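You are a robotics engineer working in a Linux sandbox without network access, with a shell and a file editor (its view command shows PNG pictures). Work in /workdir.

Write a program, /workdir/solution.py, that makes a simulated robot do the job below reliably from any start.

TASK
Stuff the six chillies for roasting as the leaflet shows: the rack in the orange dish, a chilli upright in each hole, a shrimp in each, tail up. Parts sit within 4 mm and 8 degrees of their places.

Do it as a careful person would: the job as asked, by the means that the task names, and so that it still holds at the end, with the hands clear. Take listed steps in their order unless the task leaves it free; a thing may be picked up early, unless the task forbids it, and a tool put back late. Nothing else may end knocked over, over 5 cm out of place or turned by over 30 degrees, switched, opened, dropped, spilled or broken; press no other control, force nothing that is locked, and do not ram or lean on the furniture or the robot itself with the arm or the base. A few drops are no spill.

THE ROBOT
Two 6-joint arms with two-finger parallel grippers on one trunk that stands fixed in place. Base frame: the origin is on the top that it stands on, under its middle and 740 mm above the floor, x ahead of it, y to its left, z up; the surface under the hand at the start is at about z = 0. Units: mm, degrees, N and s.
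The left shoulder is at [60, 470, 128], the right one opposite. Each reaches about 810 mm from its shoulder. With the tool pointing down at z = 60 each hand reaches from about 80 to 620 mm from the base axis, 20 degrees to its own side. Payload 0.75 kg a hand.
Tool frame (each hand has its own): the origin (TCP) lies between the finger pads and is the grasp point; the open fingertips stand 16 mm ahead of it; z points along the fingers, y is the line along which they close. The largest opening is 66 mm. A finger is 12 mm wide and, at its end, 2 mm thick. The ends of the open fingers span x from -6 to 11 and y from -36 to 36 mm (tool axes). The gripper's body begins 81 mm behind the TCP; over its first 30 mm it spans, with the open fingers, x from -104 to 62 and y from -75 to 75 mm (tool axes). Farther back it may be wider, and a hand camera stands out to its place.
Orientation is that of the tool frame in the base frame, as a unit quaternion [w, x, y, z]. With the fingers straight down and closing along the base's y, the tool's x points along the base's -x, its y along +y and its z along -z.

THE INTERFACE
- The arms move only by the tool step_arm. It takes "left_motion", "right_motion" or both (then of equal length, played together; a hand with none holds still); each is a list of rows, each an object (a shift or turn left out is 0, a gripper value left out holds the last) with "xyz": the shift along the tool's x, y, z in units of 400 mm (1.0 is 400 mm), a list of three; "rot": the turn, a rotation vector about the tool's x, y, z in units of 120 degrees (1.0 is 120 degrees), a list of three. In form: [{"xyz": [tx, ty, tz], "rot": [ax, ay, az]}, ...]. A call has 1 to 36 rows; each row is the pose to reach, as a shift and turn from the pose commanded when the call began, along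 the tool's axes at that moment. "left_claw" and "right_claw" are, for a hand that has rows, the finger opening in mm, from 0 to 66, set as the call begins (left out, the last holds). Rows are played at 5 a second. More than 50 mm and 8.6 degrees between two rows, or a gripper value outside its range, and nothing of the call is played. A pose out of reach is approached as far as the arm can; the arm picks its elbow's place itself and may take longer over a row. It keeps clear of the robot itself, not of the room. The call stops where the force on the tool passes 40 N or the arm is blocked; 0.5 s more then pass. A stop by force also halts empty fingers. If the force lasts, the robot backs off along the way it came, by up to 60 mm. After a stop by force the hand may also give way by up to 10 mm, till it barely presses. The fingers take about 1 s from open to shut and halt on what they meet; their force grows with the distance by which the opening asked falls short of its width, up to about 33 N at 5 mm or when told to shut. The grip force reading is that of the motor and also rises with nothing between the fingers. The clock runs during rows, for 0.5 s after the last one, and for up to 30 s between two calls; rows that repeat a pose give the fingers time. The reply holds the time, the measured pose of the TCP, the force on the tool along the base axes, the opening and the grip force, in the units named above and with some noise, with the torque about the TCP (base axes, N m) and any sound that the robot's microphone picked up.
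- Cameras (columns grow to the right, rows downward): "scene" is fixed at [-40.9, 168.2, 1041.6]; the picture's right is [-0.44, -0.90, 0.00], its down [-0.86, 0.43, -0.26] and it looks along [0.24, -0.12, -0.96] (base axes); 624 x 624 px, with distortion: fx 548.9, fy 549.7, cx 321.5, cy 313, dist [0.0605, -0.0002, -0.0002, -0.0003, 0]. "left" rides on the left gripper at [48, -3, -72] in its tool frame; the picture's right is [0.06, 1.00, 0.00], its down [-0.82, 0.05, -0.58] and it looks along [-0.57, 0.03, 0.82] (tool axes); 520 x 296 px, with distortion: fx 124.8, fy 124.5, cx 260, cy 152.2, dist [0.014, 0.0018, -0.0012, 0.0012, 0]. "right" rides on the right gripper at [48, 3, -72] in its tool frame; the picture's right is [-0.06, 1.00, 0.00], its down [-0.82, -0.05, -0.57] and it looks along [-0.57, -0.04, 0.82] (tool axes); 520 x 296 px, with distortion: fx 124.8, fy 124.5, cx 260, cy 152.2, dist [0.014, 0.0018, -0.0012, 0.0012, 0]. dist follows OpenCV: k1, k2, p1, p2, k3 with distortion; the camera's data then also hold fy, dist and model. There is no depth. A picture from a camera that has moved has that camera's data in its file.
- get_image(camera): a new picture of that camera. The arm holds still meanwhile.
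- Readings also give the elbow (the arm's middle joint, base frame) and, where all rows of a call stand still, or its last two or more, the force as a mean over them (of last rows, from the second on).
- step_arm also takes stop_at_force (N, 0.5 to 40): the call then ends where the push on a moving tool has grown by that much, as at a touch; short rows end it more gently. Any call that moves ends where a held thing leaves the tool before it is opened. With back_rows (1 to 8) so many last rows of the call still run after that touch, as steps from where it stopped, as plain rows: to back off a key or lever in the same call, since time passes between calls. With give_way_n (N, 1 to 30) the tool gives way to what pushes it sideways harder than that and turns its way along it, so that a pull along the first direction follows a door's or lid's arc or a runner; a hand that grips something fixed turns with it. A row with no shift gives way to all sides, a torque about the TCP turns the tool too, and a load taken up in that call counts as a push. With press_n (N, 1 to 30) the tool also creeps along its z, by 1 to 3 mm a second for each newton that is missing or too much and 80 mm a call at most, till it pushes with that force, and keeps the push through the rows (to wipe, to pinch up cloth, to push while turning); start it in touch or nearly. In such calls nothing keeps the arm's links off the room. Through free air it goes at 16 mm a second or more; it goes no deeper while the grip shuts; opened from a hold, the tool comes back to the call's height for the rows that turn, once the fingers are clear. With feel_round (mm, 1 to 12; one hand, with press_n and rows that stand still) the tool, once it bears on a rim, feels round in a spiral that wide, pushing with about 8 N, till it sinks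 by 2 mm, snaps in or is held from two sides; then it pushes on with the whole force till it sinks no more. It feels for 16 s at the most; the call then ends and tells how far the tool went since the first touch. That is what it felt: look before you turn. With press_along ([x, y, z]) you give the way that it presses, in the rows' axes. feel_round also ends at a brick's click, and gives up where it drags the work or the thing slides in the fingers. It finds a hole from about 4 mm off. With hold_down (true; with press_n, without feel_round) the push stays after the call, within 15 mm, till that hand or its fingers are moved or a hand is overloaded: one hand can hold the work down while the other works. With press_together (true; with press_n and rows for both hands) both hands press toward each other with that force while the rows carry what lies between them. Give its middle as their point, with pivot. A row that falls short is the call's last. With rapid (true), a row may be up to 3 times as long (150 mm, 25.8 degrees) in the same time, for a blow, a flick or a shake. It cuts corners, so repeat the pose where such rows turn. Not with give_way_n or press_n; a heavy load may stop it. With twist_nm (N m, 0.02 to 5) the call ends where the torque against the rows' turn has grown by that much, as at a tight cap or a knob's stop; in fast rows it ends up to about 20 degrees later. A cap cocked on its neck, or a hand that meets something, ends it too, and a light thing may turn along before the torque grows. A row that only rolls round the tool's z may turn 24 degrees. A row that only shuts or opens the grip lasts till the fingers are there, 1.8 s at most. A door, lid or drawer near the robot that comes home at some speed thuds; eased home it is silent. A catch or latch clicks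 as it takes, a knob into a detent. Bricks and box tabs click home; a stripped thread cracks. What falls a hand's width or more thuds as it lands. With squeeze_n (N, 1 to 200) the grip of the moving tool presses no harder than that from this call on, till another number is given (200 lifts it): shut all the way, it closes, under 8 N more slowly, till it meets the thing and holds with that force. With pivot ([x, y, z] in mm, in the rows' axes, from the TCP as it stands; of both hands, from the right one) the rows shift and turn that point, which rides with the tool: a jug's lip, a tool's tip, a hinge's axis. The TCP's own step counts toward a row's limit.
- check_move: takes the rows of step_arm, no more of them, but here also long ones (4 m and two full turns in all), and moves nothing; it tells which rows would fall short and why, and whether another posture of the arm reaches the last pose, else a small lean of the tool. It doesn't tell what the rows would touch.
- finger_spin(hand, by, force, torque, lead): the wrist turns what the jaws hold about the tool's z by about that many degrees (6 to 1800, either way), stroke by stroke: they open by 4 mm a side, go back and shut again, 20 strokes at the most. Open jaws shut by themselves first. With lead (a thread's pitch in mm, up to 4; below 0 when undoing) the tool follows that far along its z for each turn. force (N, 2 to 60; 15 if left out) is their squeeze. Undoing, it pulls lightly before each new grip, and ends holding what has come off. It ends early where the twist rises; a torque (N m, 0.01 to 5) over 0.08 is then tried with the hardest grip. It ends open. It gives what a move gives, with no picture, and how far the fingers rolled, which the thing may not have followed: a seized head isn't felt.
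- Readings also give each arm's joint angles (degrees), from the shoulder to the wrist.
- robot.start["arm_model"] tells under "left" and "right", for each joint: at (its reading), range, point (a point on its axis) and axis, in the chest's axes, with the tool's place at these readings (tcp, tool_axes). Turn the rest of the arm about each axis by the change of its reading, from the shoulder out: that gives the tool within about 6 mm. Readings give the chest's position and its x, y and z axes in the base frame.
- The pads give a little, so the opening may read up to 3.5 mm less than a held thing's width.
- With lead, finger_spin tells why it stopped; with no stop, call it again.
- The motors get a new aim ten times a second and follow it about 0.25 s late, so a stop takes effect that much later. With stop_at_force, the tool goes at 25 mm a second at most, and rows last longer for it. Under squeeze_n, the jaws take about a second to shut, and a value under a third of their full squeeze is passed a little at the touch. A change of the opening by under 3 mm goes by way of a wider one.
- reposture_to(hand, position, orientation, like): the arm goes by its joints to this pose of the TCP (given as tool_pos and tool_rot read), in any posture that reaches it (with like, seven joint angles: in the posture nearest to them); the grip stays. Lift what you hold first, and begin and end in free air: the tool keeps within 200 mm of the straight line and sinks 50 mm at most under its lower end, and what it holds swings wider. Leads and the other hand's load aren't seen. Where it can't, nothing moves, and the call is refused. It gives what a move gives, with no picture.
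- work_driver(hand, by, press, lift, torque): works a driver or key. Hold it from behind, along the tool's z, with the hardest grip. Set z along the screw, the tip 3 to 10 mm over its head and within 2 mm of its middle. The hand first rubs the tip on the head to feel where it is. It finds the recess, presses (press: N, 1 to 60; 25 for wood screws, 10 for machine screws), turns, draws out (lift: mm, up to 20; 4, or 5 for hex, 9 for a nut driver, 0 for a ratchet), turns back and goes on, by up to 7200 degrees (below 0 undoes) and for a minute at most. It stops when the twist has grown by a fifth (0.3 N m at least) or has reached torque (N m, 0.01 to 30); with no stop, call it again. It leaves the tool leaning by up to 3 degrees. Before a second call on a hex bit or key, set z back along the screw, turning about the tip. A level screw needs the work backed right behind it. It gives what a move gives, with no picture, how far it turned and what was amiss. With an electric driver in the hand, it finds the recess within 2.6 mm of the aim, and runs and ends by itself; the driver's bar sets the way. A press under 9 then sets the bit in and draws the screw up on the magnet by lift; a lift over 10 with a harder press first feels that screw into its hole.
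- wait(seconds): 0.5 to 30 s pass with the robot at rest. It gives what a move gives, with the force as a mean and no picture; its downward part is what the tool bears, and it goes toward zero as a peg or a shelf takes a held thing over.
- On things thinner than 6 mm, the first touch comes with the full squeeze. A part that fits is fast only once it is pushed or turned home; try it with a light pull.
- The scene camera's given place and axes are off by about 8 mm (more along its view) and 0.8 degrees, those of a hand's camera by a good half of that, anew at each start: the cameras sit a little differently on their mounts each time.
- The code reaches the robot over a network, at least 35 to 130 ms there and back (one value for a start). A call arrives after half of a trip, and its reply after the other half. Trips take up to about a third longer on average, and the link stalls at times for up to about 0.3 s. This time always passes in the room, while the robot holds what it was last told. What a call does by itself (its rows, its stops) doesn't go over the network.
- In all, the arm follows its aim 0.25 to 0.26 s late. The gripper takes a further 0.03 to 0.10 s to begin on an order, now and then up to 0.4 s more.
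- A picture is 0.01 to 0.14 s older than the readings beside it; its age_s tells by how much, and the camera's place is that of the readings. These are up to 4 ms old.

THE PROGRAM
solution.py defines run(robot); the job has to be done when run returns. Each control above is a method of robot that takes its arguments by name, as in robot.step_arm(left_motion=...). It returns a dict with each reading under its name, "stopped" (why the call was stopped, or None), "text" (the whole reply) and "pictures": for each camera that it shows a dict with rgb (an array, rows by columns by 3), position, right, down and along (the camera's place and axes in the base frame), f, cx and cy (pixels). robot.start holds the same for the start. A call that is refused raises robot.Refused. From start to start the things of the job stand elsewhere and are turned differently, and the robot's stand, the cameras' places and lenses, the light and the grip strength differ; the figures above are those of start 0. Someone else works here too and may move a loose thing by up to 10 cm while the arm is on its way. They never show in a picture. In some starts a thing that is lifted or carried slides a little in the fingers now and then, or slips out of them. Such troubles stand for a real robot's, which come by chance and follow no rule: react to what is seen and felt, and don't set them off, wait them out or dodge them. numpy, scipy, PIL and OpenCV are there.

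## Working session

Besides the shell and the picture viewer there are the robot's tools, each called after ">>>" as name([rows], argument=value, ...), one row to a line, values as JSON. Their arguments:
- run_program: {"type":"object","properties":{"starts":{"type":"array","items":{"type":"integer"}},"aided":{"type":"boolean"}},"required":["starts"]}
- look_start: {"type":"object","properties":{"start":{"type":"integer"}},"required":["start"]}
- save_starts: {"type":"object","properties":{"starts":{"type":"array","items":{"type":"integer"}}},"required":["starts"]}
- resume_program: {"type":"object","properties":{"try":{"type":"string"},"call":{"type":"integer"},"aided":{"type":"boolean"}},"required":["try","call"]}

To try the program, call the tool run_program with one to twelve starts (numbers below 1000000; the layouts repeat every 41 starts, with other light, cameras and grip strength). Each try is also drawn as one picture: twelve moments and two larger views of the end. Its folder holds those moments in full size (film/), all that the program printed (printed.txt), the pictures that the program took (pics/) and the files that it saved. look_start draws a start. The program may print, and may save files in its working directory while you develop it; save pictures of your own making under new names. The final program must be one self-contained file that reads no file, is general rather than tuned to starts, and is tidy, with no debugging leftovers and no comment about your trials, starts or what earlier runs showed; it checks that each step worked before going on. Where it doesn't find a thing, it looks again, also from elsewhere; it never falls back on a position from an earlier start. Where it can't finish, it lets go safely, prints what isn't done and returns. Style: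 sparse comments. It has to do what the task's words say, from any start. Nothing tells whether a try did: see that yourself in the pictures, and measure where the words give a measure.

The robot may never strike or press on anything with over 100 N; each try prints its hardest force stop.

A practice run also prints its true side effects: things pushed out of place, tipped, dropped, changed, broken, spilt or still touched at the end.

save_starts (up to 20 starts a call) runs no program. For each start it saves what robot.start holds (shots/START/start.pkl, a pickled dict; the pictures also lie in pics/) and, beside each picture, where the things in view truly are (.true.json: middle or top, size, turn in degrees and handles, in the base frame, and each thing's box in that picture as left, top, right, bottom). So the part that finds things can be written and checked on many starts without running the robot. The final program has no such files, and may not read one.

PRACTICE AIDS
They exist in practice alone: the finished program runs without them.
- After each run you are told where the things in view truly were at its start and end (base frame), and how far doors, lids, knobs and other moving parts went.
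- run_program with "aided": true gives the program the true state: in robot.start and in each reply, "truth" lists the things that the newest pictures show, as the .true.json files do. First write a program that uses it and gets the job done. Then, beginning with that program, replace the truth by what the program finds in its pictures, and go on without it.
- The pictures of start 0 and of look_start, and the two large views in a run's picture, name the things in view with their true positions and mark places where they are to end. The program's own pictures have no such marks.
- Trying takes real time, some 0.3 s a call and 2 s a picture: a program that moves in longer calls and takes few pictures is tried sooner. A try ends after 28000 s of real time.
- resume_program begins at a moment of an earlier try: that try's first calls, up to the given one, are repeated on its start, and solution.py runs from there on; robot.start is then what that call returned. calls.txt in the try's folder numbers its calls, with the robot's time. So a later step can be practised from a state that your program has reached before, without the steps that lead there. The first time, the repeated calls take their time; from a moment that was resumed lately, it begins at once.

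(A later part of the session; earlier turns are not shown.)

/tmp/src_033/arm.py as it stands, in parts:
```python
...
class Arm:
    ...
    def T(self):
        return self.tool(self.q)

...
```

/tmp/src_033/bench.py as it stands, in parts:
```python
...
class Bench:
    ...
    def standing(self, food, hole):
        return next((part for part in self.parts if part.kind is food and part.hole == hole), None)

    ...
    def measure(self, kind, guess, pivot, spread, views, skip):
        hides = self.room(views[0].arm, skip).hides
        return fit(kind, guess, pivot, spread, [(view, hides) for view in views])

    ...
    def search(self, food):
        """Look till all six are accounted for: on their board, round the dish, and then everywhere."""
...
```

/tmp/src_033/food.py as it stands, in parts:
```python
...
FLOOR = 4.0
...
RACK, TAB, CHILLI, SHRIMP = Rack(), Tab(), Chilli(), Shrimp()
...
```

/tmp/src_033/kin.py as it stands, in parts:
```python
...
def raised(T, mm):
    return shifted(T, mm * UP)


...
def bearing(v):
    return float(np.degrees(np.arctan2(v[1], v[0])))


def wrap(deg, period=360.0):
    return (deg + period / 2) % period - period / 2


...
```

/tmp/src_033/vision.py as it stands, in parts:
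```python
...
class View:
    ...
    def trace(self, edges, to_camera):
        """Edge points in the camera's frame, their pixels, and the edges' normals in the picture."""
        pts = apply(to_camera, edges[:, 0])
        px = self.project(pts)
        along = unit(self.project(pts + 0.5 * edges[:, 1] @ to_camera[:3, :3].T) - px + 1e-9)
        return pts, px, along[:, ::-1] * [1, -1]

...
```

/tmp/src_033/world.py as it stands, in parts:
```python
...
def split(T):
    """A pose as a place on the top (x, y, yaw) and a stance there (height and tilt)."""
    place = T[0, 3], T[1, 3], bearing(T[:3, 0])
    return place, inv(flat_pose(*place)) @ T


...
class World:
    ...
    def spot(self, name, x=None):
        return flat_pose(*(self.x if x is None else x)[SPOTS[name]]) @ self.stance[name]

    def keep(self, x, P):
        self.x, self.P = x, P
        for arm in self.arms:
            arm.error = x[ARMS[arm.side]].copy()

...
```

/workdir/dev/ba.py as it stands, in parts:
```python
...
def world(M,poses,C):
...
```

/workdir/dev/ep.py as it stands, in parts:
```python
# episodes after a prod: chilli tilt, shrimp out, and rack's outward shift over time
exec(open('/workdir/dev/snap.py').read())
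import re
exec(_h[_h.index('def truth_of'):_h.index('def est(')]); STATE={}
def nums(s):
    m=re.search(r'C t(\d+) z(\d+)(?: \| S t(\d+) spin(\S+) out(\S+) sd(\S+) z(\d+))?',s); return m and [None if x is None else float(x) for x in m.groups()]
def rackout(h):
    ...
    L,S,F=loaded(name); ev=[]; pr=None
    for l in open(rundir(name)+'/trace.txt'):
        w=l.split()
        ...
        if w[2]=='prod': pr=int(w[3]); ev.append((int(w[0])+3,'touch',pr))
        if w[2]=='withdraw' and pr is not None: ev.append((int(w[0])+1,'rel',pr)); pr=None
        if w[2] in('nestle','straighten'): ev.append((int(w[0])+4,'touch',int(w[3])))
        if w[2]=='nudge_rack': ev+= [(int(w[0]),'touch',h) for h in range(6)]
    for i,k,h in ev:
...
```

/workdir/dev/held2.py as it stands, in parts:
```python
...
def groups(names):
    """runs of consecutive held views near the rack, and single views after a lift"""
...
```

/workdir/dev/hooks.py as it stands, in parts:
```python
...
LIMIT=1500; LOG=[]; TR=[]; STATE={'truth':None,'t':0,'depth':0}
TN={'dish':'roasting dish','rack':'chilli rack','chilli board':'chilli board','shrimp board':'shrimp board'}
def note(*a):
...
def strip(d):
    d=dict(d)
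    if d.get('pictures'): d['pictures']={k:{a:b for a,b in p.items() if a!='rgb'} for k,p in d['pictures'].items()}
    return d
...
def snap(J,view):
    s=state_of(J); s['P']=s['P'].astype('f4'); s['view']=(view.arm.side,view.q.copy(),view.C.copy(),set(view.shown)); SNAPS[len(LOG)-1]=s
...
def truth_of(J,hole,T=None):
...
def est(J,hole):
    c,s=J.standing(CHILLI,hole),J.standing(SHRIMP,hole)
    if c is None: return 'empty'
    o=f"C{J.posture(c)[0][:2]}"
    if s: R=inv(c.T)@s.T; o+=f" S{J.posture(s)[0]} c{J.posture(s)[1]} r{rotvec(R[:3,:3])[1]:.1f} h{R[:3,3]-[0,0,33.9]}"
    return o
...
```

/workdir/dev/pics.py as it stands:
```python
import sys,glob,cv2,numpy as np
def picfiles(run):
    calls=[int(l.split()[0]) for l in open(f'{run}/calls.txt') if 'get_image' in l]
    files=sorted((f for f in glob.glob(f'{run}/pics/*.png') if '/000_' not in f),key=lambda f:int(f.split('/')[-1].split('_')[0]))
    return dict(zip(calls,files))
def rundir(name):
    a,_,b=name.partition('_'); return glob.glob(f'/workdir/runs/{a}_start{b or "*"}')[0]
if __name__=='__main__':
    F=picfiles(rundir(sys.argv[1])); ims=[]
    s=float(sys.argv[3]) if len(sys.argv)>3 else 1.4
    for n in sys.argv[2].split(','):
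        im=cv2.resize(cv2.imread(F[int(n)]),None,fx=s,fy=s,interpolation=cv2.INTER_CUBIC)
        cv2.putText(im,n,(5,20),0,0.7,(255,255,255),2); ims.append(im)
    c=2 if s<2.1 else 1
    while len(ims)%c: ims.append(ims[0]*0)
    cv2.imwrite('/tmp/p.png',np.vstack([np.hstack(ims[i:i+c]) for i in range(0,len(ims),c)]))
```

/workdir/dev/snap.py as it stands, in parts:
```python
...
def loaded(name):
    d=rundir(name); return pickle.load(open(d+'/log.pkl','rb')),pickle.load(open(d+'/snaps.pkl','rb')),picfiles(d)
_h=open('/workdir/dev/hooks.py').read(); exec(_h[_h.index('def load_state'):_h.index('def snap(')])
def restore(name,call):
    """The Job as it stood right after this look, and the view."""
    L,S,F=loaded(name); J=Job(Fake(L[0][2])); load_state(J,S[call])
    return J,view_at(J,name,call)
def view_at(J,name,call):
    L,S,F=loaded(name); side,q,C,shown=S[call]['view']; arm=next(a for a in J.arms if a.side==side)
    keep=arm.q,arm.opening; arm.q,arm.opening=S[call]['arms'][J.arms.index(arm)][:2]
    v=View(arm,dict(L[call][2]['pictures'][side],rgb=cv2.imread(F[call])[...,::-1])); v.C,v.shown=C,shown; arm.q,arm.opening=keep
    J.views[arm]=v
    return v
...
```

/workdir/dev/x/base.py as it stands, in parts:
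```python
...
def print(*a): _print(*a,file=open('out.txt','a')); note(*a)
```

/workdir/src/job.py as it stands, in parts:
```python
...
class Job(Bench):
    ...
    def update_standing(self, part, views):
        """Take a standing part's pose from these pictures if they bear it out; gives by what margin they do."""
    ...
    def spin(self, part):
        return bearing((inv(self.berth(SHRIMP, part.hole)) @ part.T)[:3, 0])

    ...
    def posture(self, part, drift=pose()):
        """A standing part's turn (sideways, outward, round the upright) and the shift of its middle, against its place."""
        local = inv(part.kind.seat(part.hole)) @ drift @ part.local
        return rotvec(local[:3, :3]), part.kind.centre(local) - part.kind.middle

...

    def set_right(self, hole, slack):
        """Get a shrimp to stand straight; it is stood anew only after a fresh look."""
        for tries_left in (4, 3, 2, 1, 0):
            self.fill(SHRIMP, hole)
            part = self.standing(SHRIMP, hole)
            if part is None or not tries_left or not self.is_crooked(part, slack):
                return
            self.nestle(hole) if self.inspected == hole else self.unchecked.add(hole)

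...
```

```bash
cd /workdir; cat > dev/blame.py <<'EOF'
# which step moves the rack, and which step fells other shrimps
exec(open('/workdir/dev/snap.py').read())
import re,collections
exec(_h[_h.index('def truth_of'):_h.index('def est(')]); STATE={}
def nums(s):
    m=re.search(r'C t(\d+) z(\d+)(?: \| S t(\d+) spin(\S+) out(\S+) sd(\S+) z(\d+))?',s); return m and [None if x is None else float(x) for x in m.groups()]
tot=collections.defaultdict(lambda:np.zeros(4))
for name in sys.argv[1:]:
    L,S,F=loaded(name); lines=[l.split() for l in open(rundir(name)+'/trace.txt')]; lines=[w for w in lines if len(w)>2 and w[0].isdigit()]
    op=None; k=0; prev=0; on=False
    def rk(n):
        for m in range(n,0,-1):
            r=[t for t in L[m][2].get('truth') or [] if t['name']=='chilli rack']
            if r: return np.array([*r[0]['centre'][:2],r[0]['yaw']*1.0])
    for w in lines:
        n=int(w[0])
        if w[2] in('nestle','prod','inspect','fetch','nudge_rack'): op=w[2]; k=0; prev=n; on|=op=='prod'
        if w[2] in('reach','grip','#tip','withdraw','travel') and on and n>prev:
            lab=w[2]
            if lab=='reach': k+=1; lab+=str(k)
            if lab=='grip': lab+='@%d:'%k+('0' if w[3]=='0' else 'open' if w[3] in('30','66','32') else 'w')
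            d=rk(n)-rk(prev); m=np.linalg.norm(d[:2])
            tot[op,lab]+=[1,m>0.9,m>1.9,m]; prev=n
for k,v in sorted(tot.items()):
    if v[0]>8: print(k,v.round())
EOF
export OMP_NUM_THREADS=1; python3 dev/blame.py 034_25 034_26 034_27 034_28 034_32 034_33 034_34 034_35;  grep -h -E '#(rel)' runs/034_*/trace.txt | awk '{v=$4; z=$NF; n[v]++; if (z=="z71"||z=="z72") s[v]++} END{for(v in n) print v,n[v],s[v]}'
```

```text
('inspect', 'grip@0:open') [142.   0.   0.   0.]
('inspect', 'travel') [599.   0.   0.   0.]
('nestle', '#tip') [131.   4.   0.   4.]
('nestle', 'grip@0:open') [140.   0.   0.   0.]
('nestle', 'grip@2:0') [134.  12.   1.  15.]
('nestle', 'grip@5:open') [33.  0.  0.  0.]
('nestle', 'grip@6:open') [34.  0.  0.  0.]
('nestle', 'grip@7:open') [67.  1.  0.  1.]
('nestle', 'reach1') [134.   0.   0.   0.]
('nestle', 'reach2') [134.   1.   1.   2.]
('nestle', 'reach3') [134.   6.   0.   6.]
('nestle', 'reach4') [134.   1.   0.   1.]
('nestle', 'reach5') [134.   1.   0.   1.]
('nestle', 'reach6') [101.   7.   0.   7.]
('nestle', 'reach7') [67.  1.  0.  1.]
('nestle', 'travel') [150.   0.   0.   0.]
('prod', 'grip@0:w') [142.   0.   0.   0.]
('prod', 'grip@2:open') [240.  31.   9.  46.]
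('prod', 'grip@2:w') [228.  64.   9.  84.]
('prod', 'reach1') [142.  54.  33. 124.]
('prod', 'reach2') [142.  20.   1.  23.]
('prod', 'travel') [149.   0.   0.   0.]
('prod', 'withdraw') [142.   0.   0.   0.]
A 36 25
B 35 28
C 35 
D 36 14
```

```bash
cd /workdir; cat > /tmp/a.py <<'EOF'
import re,glob,numpy as np
def nums(s):
    m=re.search(r'C t(\d+) z(\d+) \| S t(\d+) spin(\S+) out(\S+) sd(\S+) z(\d+)',s); return m and [float(x) for x in m.groups()]
def vec(s): return [float(x) for x in s.strip('[] ').split()]
rows={'A':[],'B':[]}; st=[]
for f in sorted(glob.glob('runs/034_*/trace.txt')):
    tips=[]; first=True
    for l in open(f):
        w=l.split()
        if len(w)<3: continue
        if w[2]=='nestle': tips=[]; t0=float(w[1][:-1]); first=True
        if w[2]=='#tip': m=re.search(r'\|\| (\[.*?\])',l); tips.append((nums(l),m and vec(m.group(1))))
        if w[2]=='#pre': pre=nums(l); H=vec(re.search(r'\|\| (\[.*?\])',l).group(1))
        if w[2]=='#rel':
            rel=nums(l)
            if w[3] in rows and pre and rel and tips[-1][0]: rows[w[3]].append(f"n{len(tips)} m{(tips[-1][1] or [9])[0]:.1f} C{tips[-1][0][0]:.0f}>{pre[0]:.0f}>{rel[0]:.0f} H{H[0]:.1f} z{H[2]:.1f} o{pre[4]:.0f}>{rel[4]:.0f},{rel[5]:.0f}{'' if rel[6]>70 else ' X'} {float(w[1][:-1])-t0:.0f}s")
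        if w[2]=='#stroke':
            m=re.search(r'\|\| (\[.*?\]) corner (\[.*?\]) w (\S+) pred (\S+) (\S+) (\S+)',l); a=nums(l)
            if m and a and a[6]>70 and float(m.group(3))<21 and vec(m.group(2))[2]<66: st.append((float(m.group(4)),*vec(m.group(1)),a[0],vec(m.group(2))[1],m.group(6)=='cam+1',first))
            first=False
for k,v in rows.items():
    print(k); v.sort(key=lambda s:s.split()[3])
    for i in range(0,len(v),3): print(' | '.join(f'{x:50s}' for x in v[i:i+3]))
st=np.array(st); np.set_printoptions(precision=1,suppress=True,linewidth=200)
for c in(0,1):
    s=st[st[:,5]==c]; s=s[np.argsort(s[:,0])]; print('cam',c); print(s[:,[0,1,3]].T)
EOF
python3 /tmp/a.py
```

```text
A
n1 m-3.9 C5>5>5 H0.1 z35.1 o-3>-5,-1 26s           | n2 m-4.0 C6>6>6 H0.2 z34.9 o-4>-5,0 33s            | n3 m-2.7 C3>3>0 H0.4 z34.9 o-2>3,5 X 36s          
n3 m-4.5 C6>5>5 H0.4 z34.1 o-4>-4,1 32s            | n3 m-4.7 C7>6>6 H0.4 z34.4 o-2>-3,1 34s            | n1 m-3.8 C5>6>6 H0.6 z35.4 o-3>-4,-1 39s          
n2 m-3.9 C5>5>3 H0.6 z35.2 o-3>2,-6 X 27s          | n3 m-3.9 C6>6>6 H0.6 z33.9 o-4>-4,-1 28s           | n2 m-3.9 C5>6>6 H0.6 z33.9 o-3>-2,1 27s           
n3 m-2.8 C4>6>5 H0.6 z34.5 o-2>-3,1 26s            | n1 m-3.2 C4>6>6 H0.7 z34.3 o-3>-4,2 25s            | n3 m-4.6 C6>5>3 H0.7 z33.5 o-2>3,-3 X 29s         
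n2 m-4.0 C6>1>1 H0.7 z35.3 o-1>6,-1 X 38s          | n2 m-4.3 C6>6>6 H0.8 z34.6 o-2>-2,2 32s            | n2 m-3.2 C5>3>3 H0.8 z35.0 o-2>-1,1 26s           
n2 m-4.4 C6>4>0 H0.9 z34.4 o-3>6,2 X 25s           | n1 m-3.0 C3>6>4 H0.9 z34.6 o-1>-1,-2 23s           | n2 m-5.0 C6>6>6 H0.9 z34.0 o-2>-2,2 27s           
n2 m-4.0 C5>7>6 H0.9 z33.9 o-2>-3,0 25s            | n1 m-3.5 C4>5>4 H1.0 z33.6 o-3>-3,-0 27s           | n2 m-3.3 C5>4>4 H1.0 z34.3 o-1>1,-3 X 23s         
n3 m-3.9 C6>6>5 H1.0 z34.0 o-3>-3,-2 29s           | n1 m-3.4 C4>5>3 H1.1 z34.3 o-2>2,3 X 25s           | n3 m-4.0 C6>6>6 H1.1 z35.2 o-3>-4,0 27s           
n2 m-3.8 C5>5>5 H1.2 z35.1 o-3>-4,-0 33s           | n2 m-3.3 C4>6>5 H1.2 z35.3 o-2>-2,-2 31s           | n1 m-3.4 C4>6>6 H1.2 z34.1 o-2>-5,1 25s           
n2 m-4.1 C5>5>4 H1.2 z35.7 o-1>-0,4 25s            | n2 m-4.6 C6>6>5 H1.3 z33.7 o-4>-3,1 28s            | n2 m-4.2 C7>6>6 H1.4 z34.9 o-2>-3,-2 26s          
n2 m-3.4 C5>6>5 H1.5 z35.8 o-1>3,4 X 33s           | n1 m-3.3 C4>5>1 H1.6 z34.4 o-1>3,-3 X 24s          | n1 m-4.1 C6>5>5 H1.6 z34.0 o-3>-1,-5 28s          
n2 m-4.9 C7>6>6 H1.6 z34.5 o-3>-4,1 27s            | n2 m-3.0 C4>4>0 H1.7 z33.9 o-2>5,1 X 27s           | n3 m-3.4 C5>4>0 H1.8 z35.9 o-0>6,-0 X 29s         
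B
n1 m-4.2 C6>6>6 H1.4 z35.3 o-6>-5,3 27s            | n2 m-4.4 C7>6>6 H1.5 z34.7 o-2>-3,-1 32s           | n3 m-2.6 C2>0>1 H1.6 z35.4 o4>6,0 X 29s           
n2 m-3.5 C5>4>4 H1.6 z35.3 o-2>-1,4 27s            | n2 m-4.7 C7>7>6 H1.6 z35.0 o-2>-4,-0 27s           | n1 m-3.0 C3>6>4 H1.8 z35.6 o-1>-1,-0 24s          
n2 m-3.7 C5>4>3 H1.9 z34.0 o-2>-1,-0 29s           | n2 m-4.4 C6>5>4 H2.0 z34.3 o-1>-0,-3 30s           | n3 m-3.9 C6>3>2 H2.0 z34.7 o0>4,-3 X 29s          
n2 m-4.4 C6>6>6 H2.0 z34.8 o-1>-3,3 24s            | n3 m-3.7 C5>6>6 H2.1 z34.5 o-1>-3,-0 27s           | n2 m-4.0 C7>6>6 H2.1 z34.1 o-2>-3,-1 26s          
n2 m-4.7 C6>6>6 H2.1 z33.7 o-3>-4,-0 24s           | n2 m-3.0 C5>5>4 H2.1 z35.1 o-1>-1,-1 24s           | n2 m-3.8 C5>6>6 H2.1 z34.5 o-1>-2,1 25s           
n1 m-3.0 C3>1>0 H2.2 z35.2 o0>6,-2 X 26s           | n2 m-3.6 C5>5>5 H2.2 z35.4 o-1>1,-5 28s            | n1 m-3.2 C4>6>5 H2.2 z34.4 o-1>-1,-2 27s          
n1 m-4.1 C5>6>6 H2.2 z34.4 o-2>-3,-3 27s           | n2 m-3.8 C4>6>4 H2.3 z35.1 o-1>0,-3 28s            | n2 m-4.0 C6>2>0 H2.4 z34.3 o-1>5,-0 X 28s         
n3 m-4.7 C7>6>6 H2.4 z35.3 o-2>-3,-1 27s           | n2 m-4.0 C7>5>3 H2.5 z34.9 o0>1,0 27s              | n2 m-3.5 C4>6>6 H2.5 z33.8 o-1>-3,-0 27s          
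n2 m-4.0 C6>6>6 H2.6 z34.8 o-1>-3,-1 25s           | n2 m-4.9 C6>6>6 H2.6 z36.1 o-2>-3,1 27s            | n1 m-4.3 C6>3>1 H2.6 z35.5 o-5>5,1 X 42s          
n2 m-3.6 C5>3>3 H2.7 z34.4 o-0>3,-2 X 28s          | n2 m-3.4 C3>6>4 H2.7 z34.8 o-1>-0,0 29s            | n3 m-4.5 C6>3>0 H2.8 z35.3 o-1>5,1 X 25s          
n1 m-3.4 C5>5>5 H2.8 z34.2 o0>-1,1 26s             | n2 m-5.1 C7>6>6 H2.8 z34.7 o-2>-2,-1 27s           | n2 m-4.6 C7>6>6 H2.8 z34.3 o-1>-1,1 24s           
n2 m-4.3 C5>4>3 H2.9 z34.5 o-1>-0,-2 32s           | n2 m-4.7 C6>5>3 H2.9 z34.4 o-1>-1,1 29s           
cam 0
[[-5.7 -5.1 -5.  -4.9 -4.5 -4.5 -4.4 -4.4 -4.3 -4.2 -4.2 -4.1 -4.  -4.  -3.9 -3.8 -3.8 -3.7 -3.7 -3.6 -3.6 -3.5 -2.8 -2.8 -2.7 -2.7 -1.7]
 [-5.5 -5.2 -3.9 -5.  -2.9 -3.  -4.3 -4.5 -4.6 -3.  -2.8 -4.3 -4.5 -4.2 -3.2 -2.8 -4.3 -3.8 -4.6 -2.6 -3.3 -3.7 -4.2 -4.4 -5.  -4.5 -3.6]
 [ 6.   6.   5.   6.   4.   4.   6.   6.   5.   4.   4.   6.   6.   5.   5.   4.   6.   5.   6.   4.   5.   5.   6.   6.   6.   6.   5. ]]
cam 1
[[-5.6 -4.6 -4.3 -4.2 -4.1 -3.9 -3.9 -3.9 -3.8 -3.7 -3.5 -3.5 -3.4 -3.2 -3.1 -3.1 -3.1 -3.  -2.8 -2.7 -2.6 -2.5 -2.4 -2.1]
 [-4.5 -4.6 -3.3 -5.4 -4.5 -3.5 -4.5 -6.3 -5.3 -4.2 -4.7 -3.  -3.1 -3.5 -5.2 -5.9 -3.9 -5.  -6.6 -5.  -4.3 -5.1 -5.5 -5. ]
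 [ 6.   6.   6.   6.   6.   6.   7.   6.   6.   6.   6.   5.   6.   6.   6.   6.   6.   7.   6.   6.   6.   6.   6.   6. ]]
```

```bash
cd /workdir; cat > /tmp/b.py <<'EOF'
exec(open('/workdir/dev/snap.py').read())
import re
exec(_h[_h.index('def truth_of'):_h.index('def est(')]); STATE={}
def nums(s):
    m=re.search(r'C t(\d+) z(\d+) \| S t(\d+) spin(\S+) out(\S+) sd(\S+) z(\d+)',s); return m and [float(x) for x in m.groups()]
out=[]
for name in '25 26 27 28 32 33 34 35'.split():
    name='034_'+name; L,S,F=loaded(name)
    for l in open(rundir(name)+'/trace.txt'):
        w=l.split()
        if len(w)<3: continue
        if w[2]=='#tip': n0=int(w[0])
        if w[2]=='#pre': n1=int(w[0])
        if w[2]=='#rel' and w[3] in 'AB':
            h=int(w[4]); seq=[nums(truth_of(None,h,L[n][2]['truth'])) for n in range(n0,int(w[0])+1)]
            if None in seq: continue
            pre=seq[n1-n0]; rel=seq[-1]; hov=pre[6]-69.9-18*np.sin(np.radians(pre[2]))
            out.append((hov,f"{w[3]} hov{hov:+.1f} "+' '.join(f'{a[0]:.0f}/{a[4]:.0f}/{a[6]-70:.0f}' for a in seq[:n1-n0+1]).replace('-0','0')+f" S{pre[2]:.0f} sd{pre[5]:.0f} => {rel[0]:.0f}/{rel[4]:.0f},{rel[5]:.0f}{'' if rel[6]>70 else ' X'}"))
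for h,s in sorted(out): print(s)
EOF
export OMP_NUM_THREADS=1; python3 /tmp/b.py
```

```text
A hov-2.4 3/-8/6 2/0/1 1/0/1 1/-1/0 3/-2/0 S8 sd5 => 0/3,5 X
B hov-1.2 2/-8/6 1/4/2 1/4/0 0/4/0 S4 sd-0 => 1/6,0 X
A hov-0.8 6/-9/7 7/-3/6 6/-2/2 6/-2/2 6/-4/1 5/-4/1 S6 sd-0 => 5/-4,1
A hov-0.5 4/-8/7 5/-2/4 5/-2/1 S5 sd0 => 3/2,3 X
A hov-0.5 4/-9/7 7/-3/4 7/-2/2 6/-2/1 5/-3/1 S5 sd1 => 4/-3,-0
A hov-0.5 6/-10/6 7/-4/4 7/-3/4 7/-4/2 5/-3/1 4/-3/1 S5 sd-0 => 0/6,2 X
A hov-0.5 6/-10/8 6/-3/5 6/-3/2 6/-3/1 5/-3/1 S5 sd-2 => 5/-1,-5
A hov-0.5 6/-10/8 6/-4/5 6/-4/1 S5 sd-1 => 6/-4,-1
B hov-0.5 6/-10/8 7/-3/5 6/-3/1 S5 sd-1 => 6/-4,-0
B hov-0.5 6/-8/7 6/-1/3 5/-1/1 5/-1/1 S5 sd-1 => 4/-0,-3
B hov-0.4 6/-9/8 6/-5/4 6/-6/4 3/-4/4 3/-6/4 3/-5/3 3/-5/2 S8 sd1 => 1/5,1 X
A hov-0.2 4/-8/7 5/-2/5 5/-1/1 S4 sd-0 => 1/3,-3 X
A hov-0.2 5/-10/8 7/-2/5 7/-2/1 S4 sd0 => 6/-3,0
A hov-0.2 5/-8/6 5/-1/4 4/-1/1 S4 sd-0 => 4/1,-3 X
A hov-0.2 5/-8/6 5/-3/3 5/-2/3 5/-3/2 3/-2/1 S4 sd-0 => 3/-1,1
A hov-0.2 6/-9/7 6/-2/5 6/-3/1 S4 sd-2 => 5/-3,-2
B hov-0.2 5/-10/7 5/-2/4 5/-1/2 4/-2/1 S4 sd-0 => 3/-1,-0
B hov-0.2 6/-8/6 6/-1/3 6/-2/3 6/-1/1 S4 sd1 => 6/-3,3
B hov-0.2 6/-9/6 4/-1/4 4/-2/4 4/-2/4 5/-1/1 S4 sd1 => 3/-1,1
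B hov-0.2 7/-9/6 7/-2/4 7/-2/1 S4 sd-1 => 6/-4,-0
B hov-0.1 6/-10/8 6/-5/6 6/-6/3 6/-6/2 S7 sd3 => 6/-5,3
A hov+0.2 3/-8/8 6/-1/5 6/-1/1 S3 sd-1 => 4/-1,-2
A hov+0.2 4/-10/8 6/-2/5 6/-2/1 S3 sd1 => 6/-5,1
A hov+0.2 4/-9/6 6/-2/3 6/-2/1 S3 sd0 => 5/-2,-2
A hov+0.2 4/-9/7 7/-1/4 7/-2/2 4/-2/1 4/-2/1 S3 sd-0 => 0/5,1 X
A hov+0.2 4/-9/8 6/-1/3 6/-2/1 S3 sd0 => 5/-3,1
A hov+0.2 4/-9/8 6/-2/4 6/-3/1 S3 sd0 => 6/-4,2
A hov+0.2 5/-8/6 5/-2/3 5/-2/3 5/-3/1 S3 sd-0 => 5/-5,-1
B hov+0.2 4/-8/7 6/-1/4 6/-1/1 S3 sd-0 => 5/-1,-2
B hov+0.2 4/-9/8 7/-1/5 6/-1/1 S3 sd-0 => 6/-3,-0
B hov+0.2 6/-9/6 6/0/2 3/2/4 3/0/4 3/-1/1 2/-1/1 S3 sd-1 => 0/5,-0 X
A hov+0.2 6/-9/8 6/-3/6 6/-2/2 S6 sd0 => 6/-2,2
B hov+0.2 5/-10/7 5/-2/4 4/-1/2 S6 sd-1 => 3/-0,-2
B hov+0.2 6/-9/7 3/0/4 3/-1/2 3/-1/2 S6 sd2 => 0/5,1 X
A hov+0.5 5/-10/9 6/-2/5 6/-3/2 S5 sd-0 => 6/-2,1
A hov+0.5 6/-10/8 6/-2/5 5/-2/2 5/-2/2 S5 sd-0 => 3/3,-3 X
A hov+0.5 6/-10/8 6/-3/5 6/-4/5 6/-4/3 6/-5/2 6/-4/2 S5 sd-0 => 5/-3,1
A hov+0.5 7/-9/5 7/-3/4 6/-3/2 S5 sd-0 => 6/-4,1
A hov+0.5 7/-9/7 6/-1/4 6/-1/5 6/-2/2 S5 sd1 => 6/-3,1
B hov+0.5 5/-9/7 6/-1/4 6/-2/1 6/-2/2 6/-1/2 S5 sd-1 => 6/-2,1
B hov+0.5 5/-9/7 6/-2/5 6/-3/4 6/-2/2 S5 sd-1 => 6/-3,-3
B hov+0.5 5/-9/8 4/0/5 4/-2/2 S5 sd1 => 4/-1,4
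B hov+0.5 7/-10/7 6/-1/5 6/-2/2 S5 sd-1 => 6/-2,-1
B hov+0.5 7/-10/7 6/-2/5 6/-2/2 S5 sd-0 => 6/-3,-1
B hov+0.5 7/-10/8 7/-2/5 6/-2/2 S5 sd-2 => 6/-3,-1
B hov+0.5 7/-9/7 6/-2/4 6/-2/2 S5 sd-1 => 6/-3,-1
B hov+0.5 7/-9/7 7/-1/5 6/-1/2 S5 sd1 => 6/-1,1
A hov+0.8 7/-9/6 6/-2/4 6/-2/2 S4 sd-0 => 6/-3,-2
B hov+0.8 3/-8/8 5/-1/5 2/2/5 1/0/5 1/0/2 S4 sd-0 => 0/6,-2 X
B hov+0.8 4/-9/7 5/-1/5 6/-2/5 6/-1/2 S4 sd-1 => 4/0,-3
B hov+0.8 5/-10/9 6/-1/5 6/-1/2 S4 sd0 => 6/-3,-0
B hov+0.8 5/-8/7 6/-2/4 6/-2/3 5/-1/2 S4 sd-1 => 5/1,-5
B hov+0.8 5/-8/7 6/-2/6 5/0/2 S4 sd0 => 5/-1,1
B hov+0.8 5/-9/8 5/-1/5 5/-1/2 S4 sd-1 => 4/-1,-1
B hov+0.8 6/-8/7 3/0/4 3/0/2 S4 sd-0 => 2/4,-3 X
B hov+0.8 7/-11/8 5/0/6 5/0/2 S4 sd0 => 3/1,0
B hov+1.2 3/-8/7 6/0/3 6/-1/2 S3 sd0 => 4/-1,-0
B hov+1.2 3/-9/7 6/0/4 6/-1/2 S3 sd-1 => 4/-0,0
B hov+1.2 5/-10/8 3/1/4 3/-1/4 3/0/2 S3 sd-1 => 3/3,-2 X
B hov+1.2 6/-10/7 6/-1/4 6/-1/2 S3 sd-1 => 6/-3,-1
A hov+1.2 5/-10/8 5/-1/7 5/-2/4 5/-3/3 S6 sd-1 => 3/2,-6 X
A hov+1.2 5/-8/8 5/-1/5 5/-1/3 S6 sd1 => 4/-0,4
A hov+1.5 6/-10/8 6/-1/5 6/-2/4 6/-2/3 S5 sd1 => 6/-2,2
A hov+1.5 6/-10/8 6/-2/6 6/-3/3 S5 sd-1 => 6/-4,0
B hov+1.5 6/-9/7 6/-3/5 6/-2/5 6/-2/3 S5 sd0 => 6/-3,1
A hov+1.7 6/-9/10 2/-1/8 2/-1/8 2/-3/8 1/-1/9 0/-2/6 0/-1/5 1/-1/5 S11 sd-0 => 1/6,-1 X
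A hov+1.8 6/-10/7 6/-3/5 6/-2/1 6/-4/3 S4 sd0 => 6/-5,0
A hov+3.8 5/-10/10 5/0/7 5/-2/7 3/0/1 4/0/5 S4 sd0 => 0/6,-0 X
A hov+3.8 5/-9/9 6/-2/7 6/-1/5 S4 sd-0 => 5/3,4 X
A hov+4.2 5/-9/10 6/-3/5 6/-2/6 6/-2/5 6/-3/5 S3 sd-1 => 6/-4,-1
A hov+4.5 5/-10/11 5/-3/8 5/-3/6 S5 sd-0 => 5/-4,-0
```

```bash
cd /workdir; cat > dev/audit5.py <<'EOF'
# accuracy of the four-picture audit by margin, and the rack's drift from the same pictures
exec(open('/workdir/dev/snap.py').read())
import re,time
exec(_h[_h.index('def truth_of'):_h.index('def est(')]); STATE={}
def nums(s):
    m=re.search(r'C t(\d+) z(\d+) \| S t(\d+) spin(\S+) out(\S+) sd(\S+) z(\d+)',s); return m and [float(x) for x in m.groups()]
res=[]; dr=[]
for name in sys.argv[1:]:
    L,S,F=loaded(name); audits=[]; cur=None
    for l in open(rundir(name)+'/trace.txt'):
        w=l.split()
        if len(w)<3 or not w[0].isdigit(): continue
        if w[2]=='audit': cur={}; audits.append(cur)
        elif w[2] in('fill','nestle','set_right'): cur=None
        elif cur is not None and w[2]=='inspect': h=int(w[3]); cur[h]=[]
        elif cur is not None and w[2]=='look': cur[h].append(int(w[0]))
    for A in audits:
        if len(A)<6 or min(map(len,A.values()))<2: continue
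        cs=[A[0][0],A[2][1],A[3][1],A[5][0]]
        J,_=restore(name,A[0][0]); vs=[view_at(J,name,c) for c in cs]
        J.world.keep(S[cs[-1]]['x'].copy(),S[cs[-1]]['P'].astype(float))
        dish=raised(J.world.spot('rack'),-FLOOR); T=L[cs[-1]][2]['truth']
        f=J.measure(Handle,dish,dish,[0.01,0.01,2,3,3,0.01],vs,['dish',*J.arms])
        r,d=[next((t for t in T if t['name']==n),None) for n in('chilli rack','roasting dish')]
        if r and d: dr.append([f.quality,f.count,*((dish[:2,3]-f.T[:2,3])-(np.subtract(r['centre'],d['centre'])[:2])),wrap(bearing(dish[:3,0])-bearing(f.T[:3,0])-(r['yaw']-d['yaw']),180)])
        for h in range(6):
            parts=[J.standing(f,h) for f in(CHILLI,SHRIMP)]
            if None in parts: continue
            t0=time.process_time(); m=[J.update_standing(p,vs) for p in parts]; dt=time.process_time()-t0
            a=nums(truth_of(None,h,T))
            if not a: continue
            (sw,ow,sp),sh=J.posture(parts[1]); c=J.posture(parts[0])[0]
            res.append([m[1],m[0],sh[0]-a[4],sh[1]*(-1 if h<3 else 1)-a[5],sh[2]+69.9-a[6],sp-a[3],np.hypot(sw,ow)-a[2],dt])
np.set_printoptions(precision=2,suppress=True,linewidth=200)
r=np.array(res)
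for lo,hi in((-1,0),(0,.05),(.05,.08),(.08,.11),(.11,.15),(.15,1)):
    v=r[(r[:,0]>lo)&(r[:,0]<=hi)]
    if len(v): print(lo,hi,len(v),v.mean(0),v.std(0)[2:])
d=np.array(dr); print(len(d),d.mean(0),d.std(0),d.min(0))
EOF
export OMP_NUM_THREADS=1; time python3 dev/audit5.py 031_10 031_4 032_16 032_19 032_20 032_21 030_4 029_10 029_13
```

```text
Traceback (most recent call last):
  File "/workdir/dev/audit5.py", line 9, in <module>
    L,S,F=loaded(name); audits=[]; cur=None
          ~~~~~~^^^^^^
  File "<string>", line 7, in loaded
FileNotFoundError: [Errno 2] No such file or directory: '/workdir/runs/030_start4/log.pkl'

real	0m46.001s
user	0m44.015s
sys	0m0.545s
```

```bash
cd /workdir; export OMP_NUM_THREADS=1; time python3 dev/audit5.py 031_10 031_4 032_16 032_19 032_20 032_21 029_10 029_13; cat src/world.py | sed -n 1,30p; grep -n "def loosen" -A12 src/world.py;  grep -n "def put_into" -A18 src/world.py
```

```text
0 0.05 1 [ 0.03  0.22 -0.76 -0.33  0.68  1.06 -0.75  2.36] [0. 0. 0. 0. 0. 0.]
0.05 0.08 1 [ 0.07  0.14  0.94  0.11 -0.15 -0.23  0.85  1.42] [0. 0. 0. 0. 0. 0.]
0.08 0.11 10 [ 0.1   0.23  0.47 -0.28 -0.07  0.18 -0.58  1.2 ] [0.4  0.66 0.55 1.07 1.95 0.1 ]
0.11 0.15 13 [ 0.13  0.29  0.22 -0.07 -0.47 -0.48 -0.02  1.19] [0.44 0.83 0.82 1.36 1.78 0.14]
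0.15 1 33 [ 0.18  0.26  0.12 -0.19 -0.04  0.17  0.08  0.31] [0.67 0.74 0.48 1.17 1.19 0.17]
11 [ 0.74 27.55 -0.18 -0.15 -0.37] [0.09 2.84 1.27 0.43 0.52] [ 0.59 21.   -2.2  -1.09 -1.58]


# ------------------------------------------------------------------- world

DECK, BOARD = 42.1, 8.0
HOLES = np.array([[x, y, DECK] for y in (29.0, -29.0) for x in (-57.0, 0.0, 57.0)])
HANDLE = np.vstack([segment([103, -30.3, 26], [113, -30.3, 26], 4), segment([114.4, -28, 26], [114.4, 28, 26]),
                    segment([113, 30.3, 26], [103, 30.3, 26], 4)])
EDGES = {"dish": np.vstack([rectangle(99.4, 67.6, 26.5, 12, skip=34), HANDLE, HANDLE * [-1, -1, 1], rectangle(98.6, 66.3, 3.7, 12, skip=40)]),
         "rack": np.vstack([rectangle(93, 58.1, DECK, 4, skip=27)] + [circle(hole, 15.35) for hole in HOLES]),
         "chilli board": rectangle(125, 120, BOARD, 10, spacing=8),
         "shrimp board": rectangle(125, 120.1, BOARD, 12, spacing=8)}
BOXES = {"dish": [([-100, -68, 0], [100, 68, 26.5]), ([-115, -31, 20], [115, 31, 26.5])],
         "rack": [([-93, -58, 0], [93, 58, DECK]), ([-95, -22, 0], [-91, 22, 70]), ([91, -22, 0], [95, 22, 70])],
         "chilli board": [([-125, -120, 0], [125, 120, BOARD])],
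         "shrimp board": [([-137, -120, 0], [137, 120, BOARD])]}
SILHOUETTES = ("dish", "chilli board")
SPOTS = {name: slice(42 + 3 * k, 45 + 3 * k) for k, name in enumerate(EDGES)}
ARMS = {"left": slice(0, 21), "right": slice(21, 42)}
JITTER = slice(-6, None)


def flat_stencils(name, cell):
    x, y = stencil_grid(195 if "board" in name else 140, cell)
    half = {"dish": (99, 67), "rack": (93, 58)}.get(name, (125, 120))
    out = np.maximum(np.abs(x) - half[0], np.abs(y) - half[1])
    inside, outside = (out < 0) & (out > -24), (out > 2) & (out < 22)
    if name == "rack":
        return {"pale": balanced(out < 0, outside)}
    if name == "shrimp board":
82:    def loosen(self, name, mm, deg):
83-        self.P[SPOTS[name], SPOTS[name]] += np.diag([mm, mm, deg]) ** 2
84-
85-    def camera(self, view, x):
86-        C, own = view.arm.camera(view.q, x[ARMS[view.arm.side]])
87-        J = np.zeros((6, len(x)))
88-        J[:, ARMS[view.arm.side]], J[:, JITTER] = own, np.eye(6)
89-        return C @ twist(x[JITTER]), J
90-
91-    def relative(self, name, C, J, x):
92-        """How the camera moves against a thing, for each entry of the state."""
93-        J = J.copy()
94-        J[:, SPOTS[name]] = -np.c_[shift_columns(C)[:, :2], turn_columns(C, UP[None], self.spot(name, x)[:3, 3])]
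241:    def put_into(self, name, other, T):
242-        """Note that a thing now stands at T, in or on another."""
243-        link = np.eye(len(self.x))
244-        link[SPOTS[name]] = link[SPOTS[other]]
245-        self.P = link @ self.P @ link.T
246-        self.x[SPOTS[name]], self.stance[name] = split(T)
247-        self.known.add(name)
real	0m46.508s
user	0m45.612s
sys	0m0.275s
```

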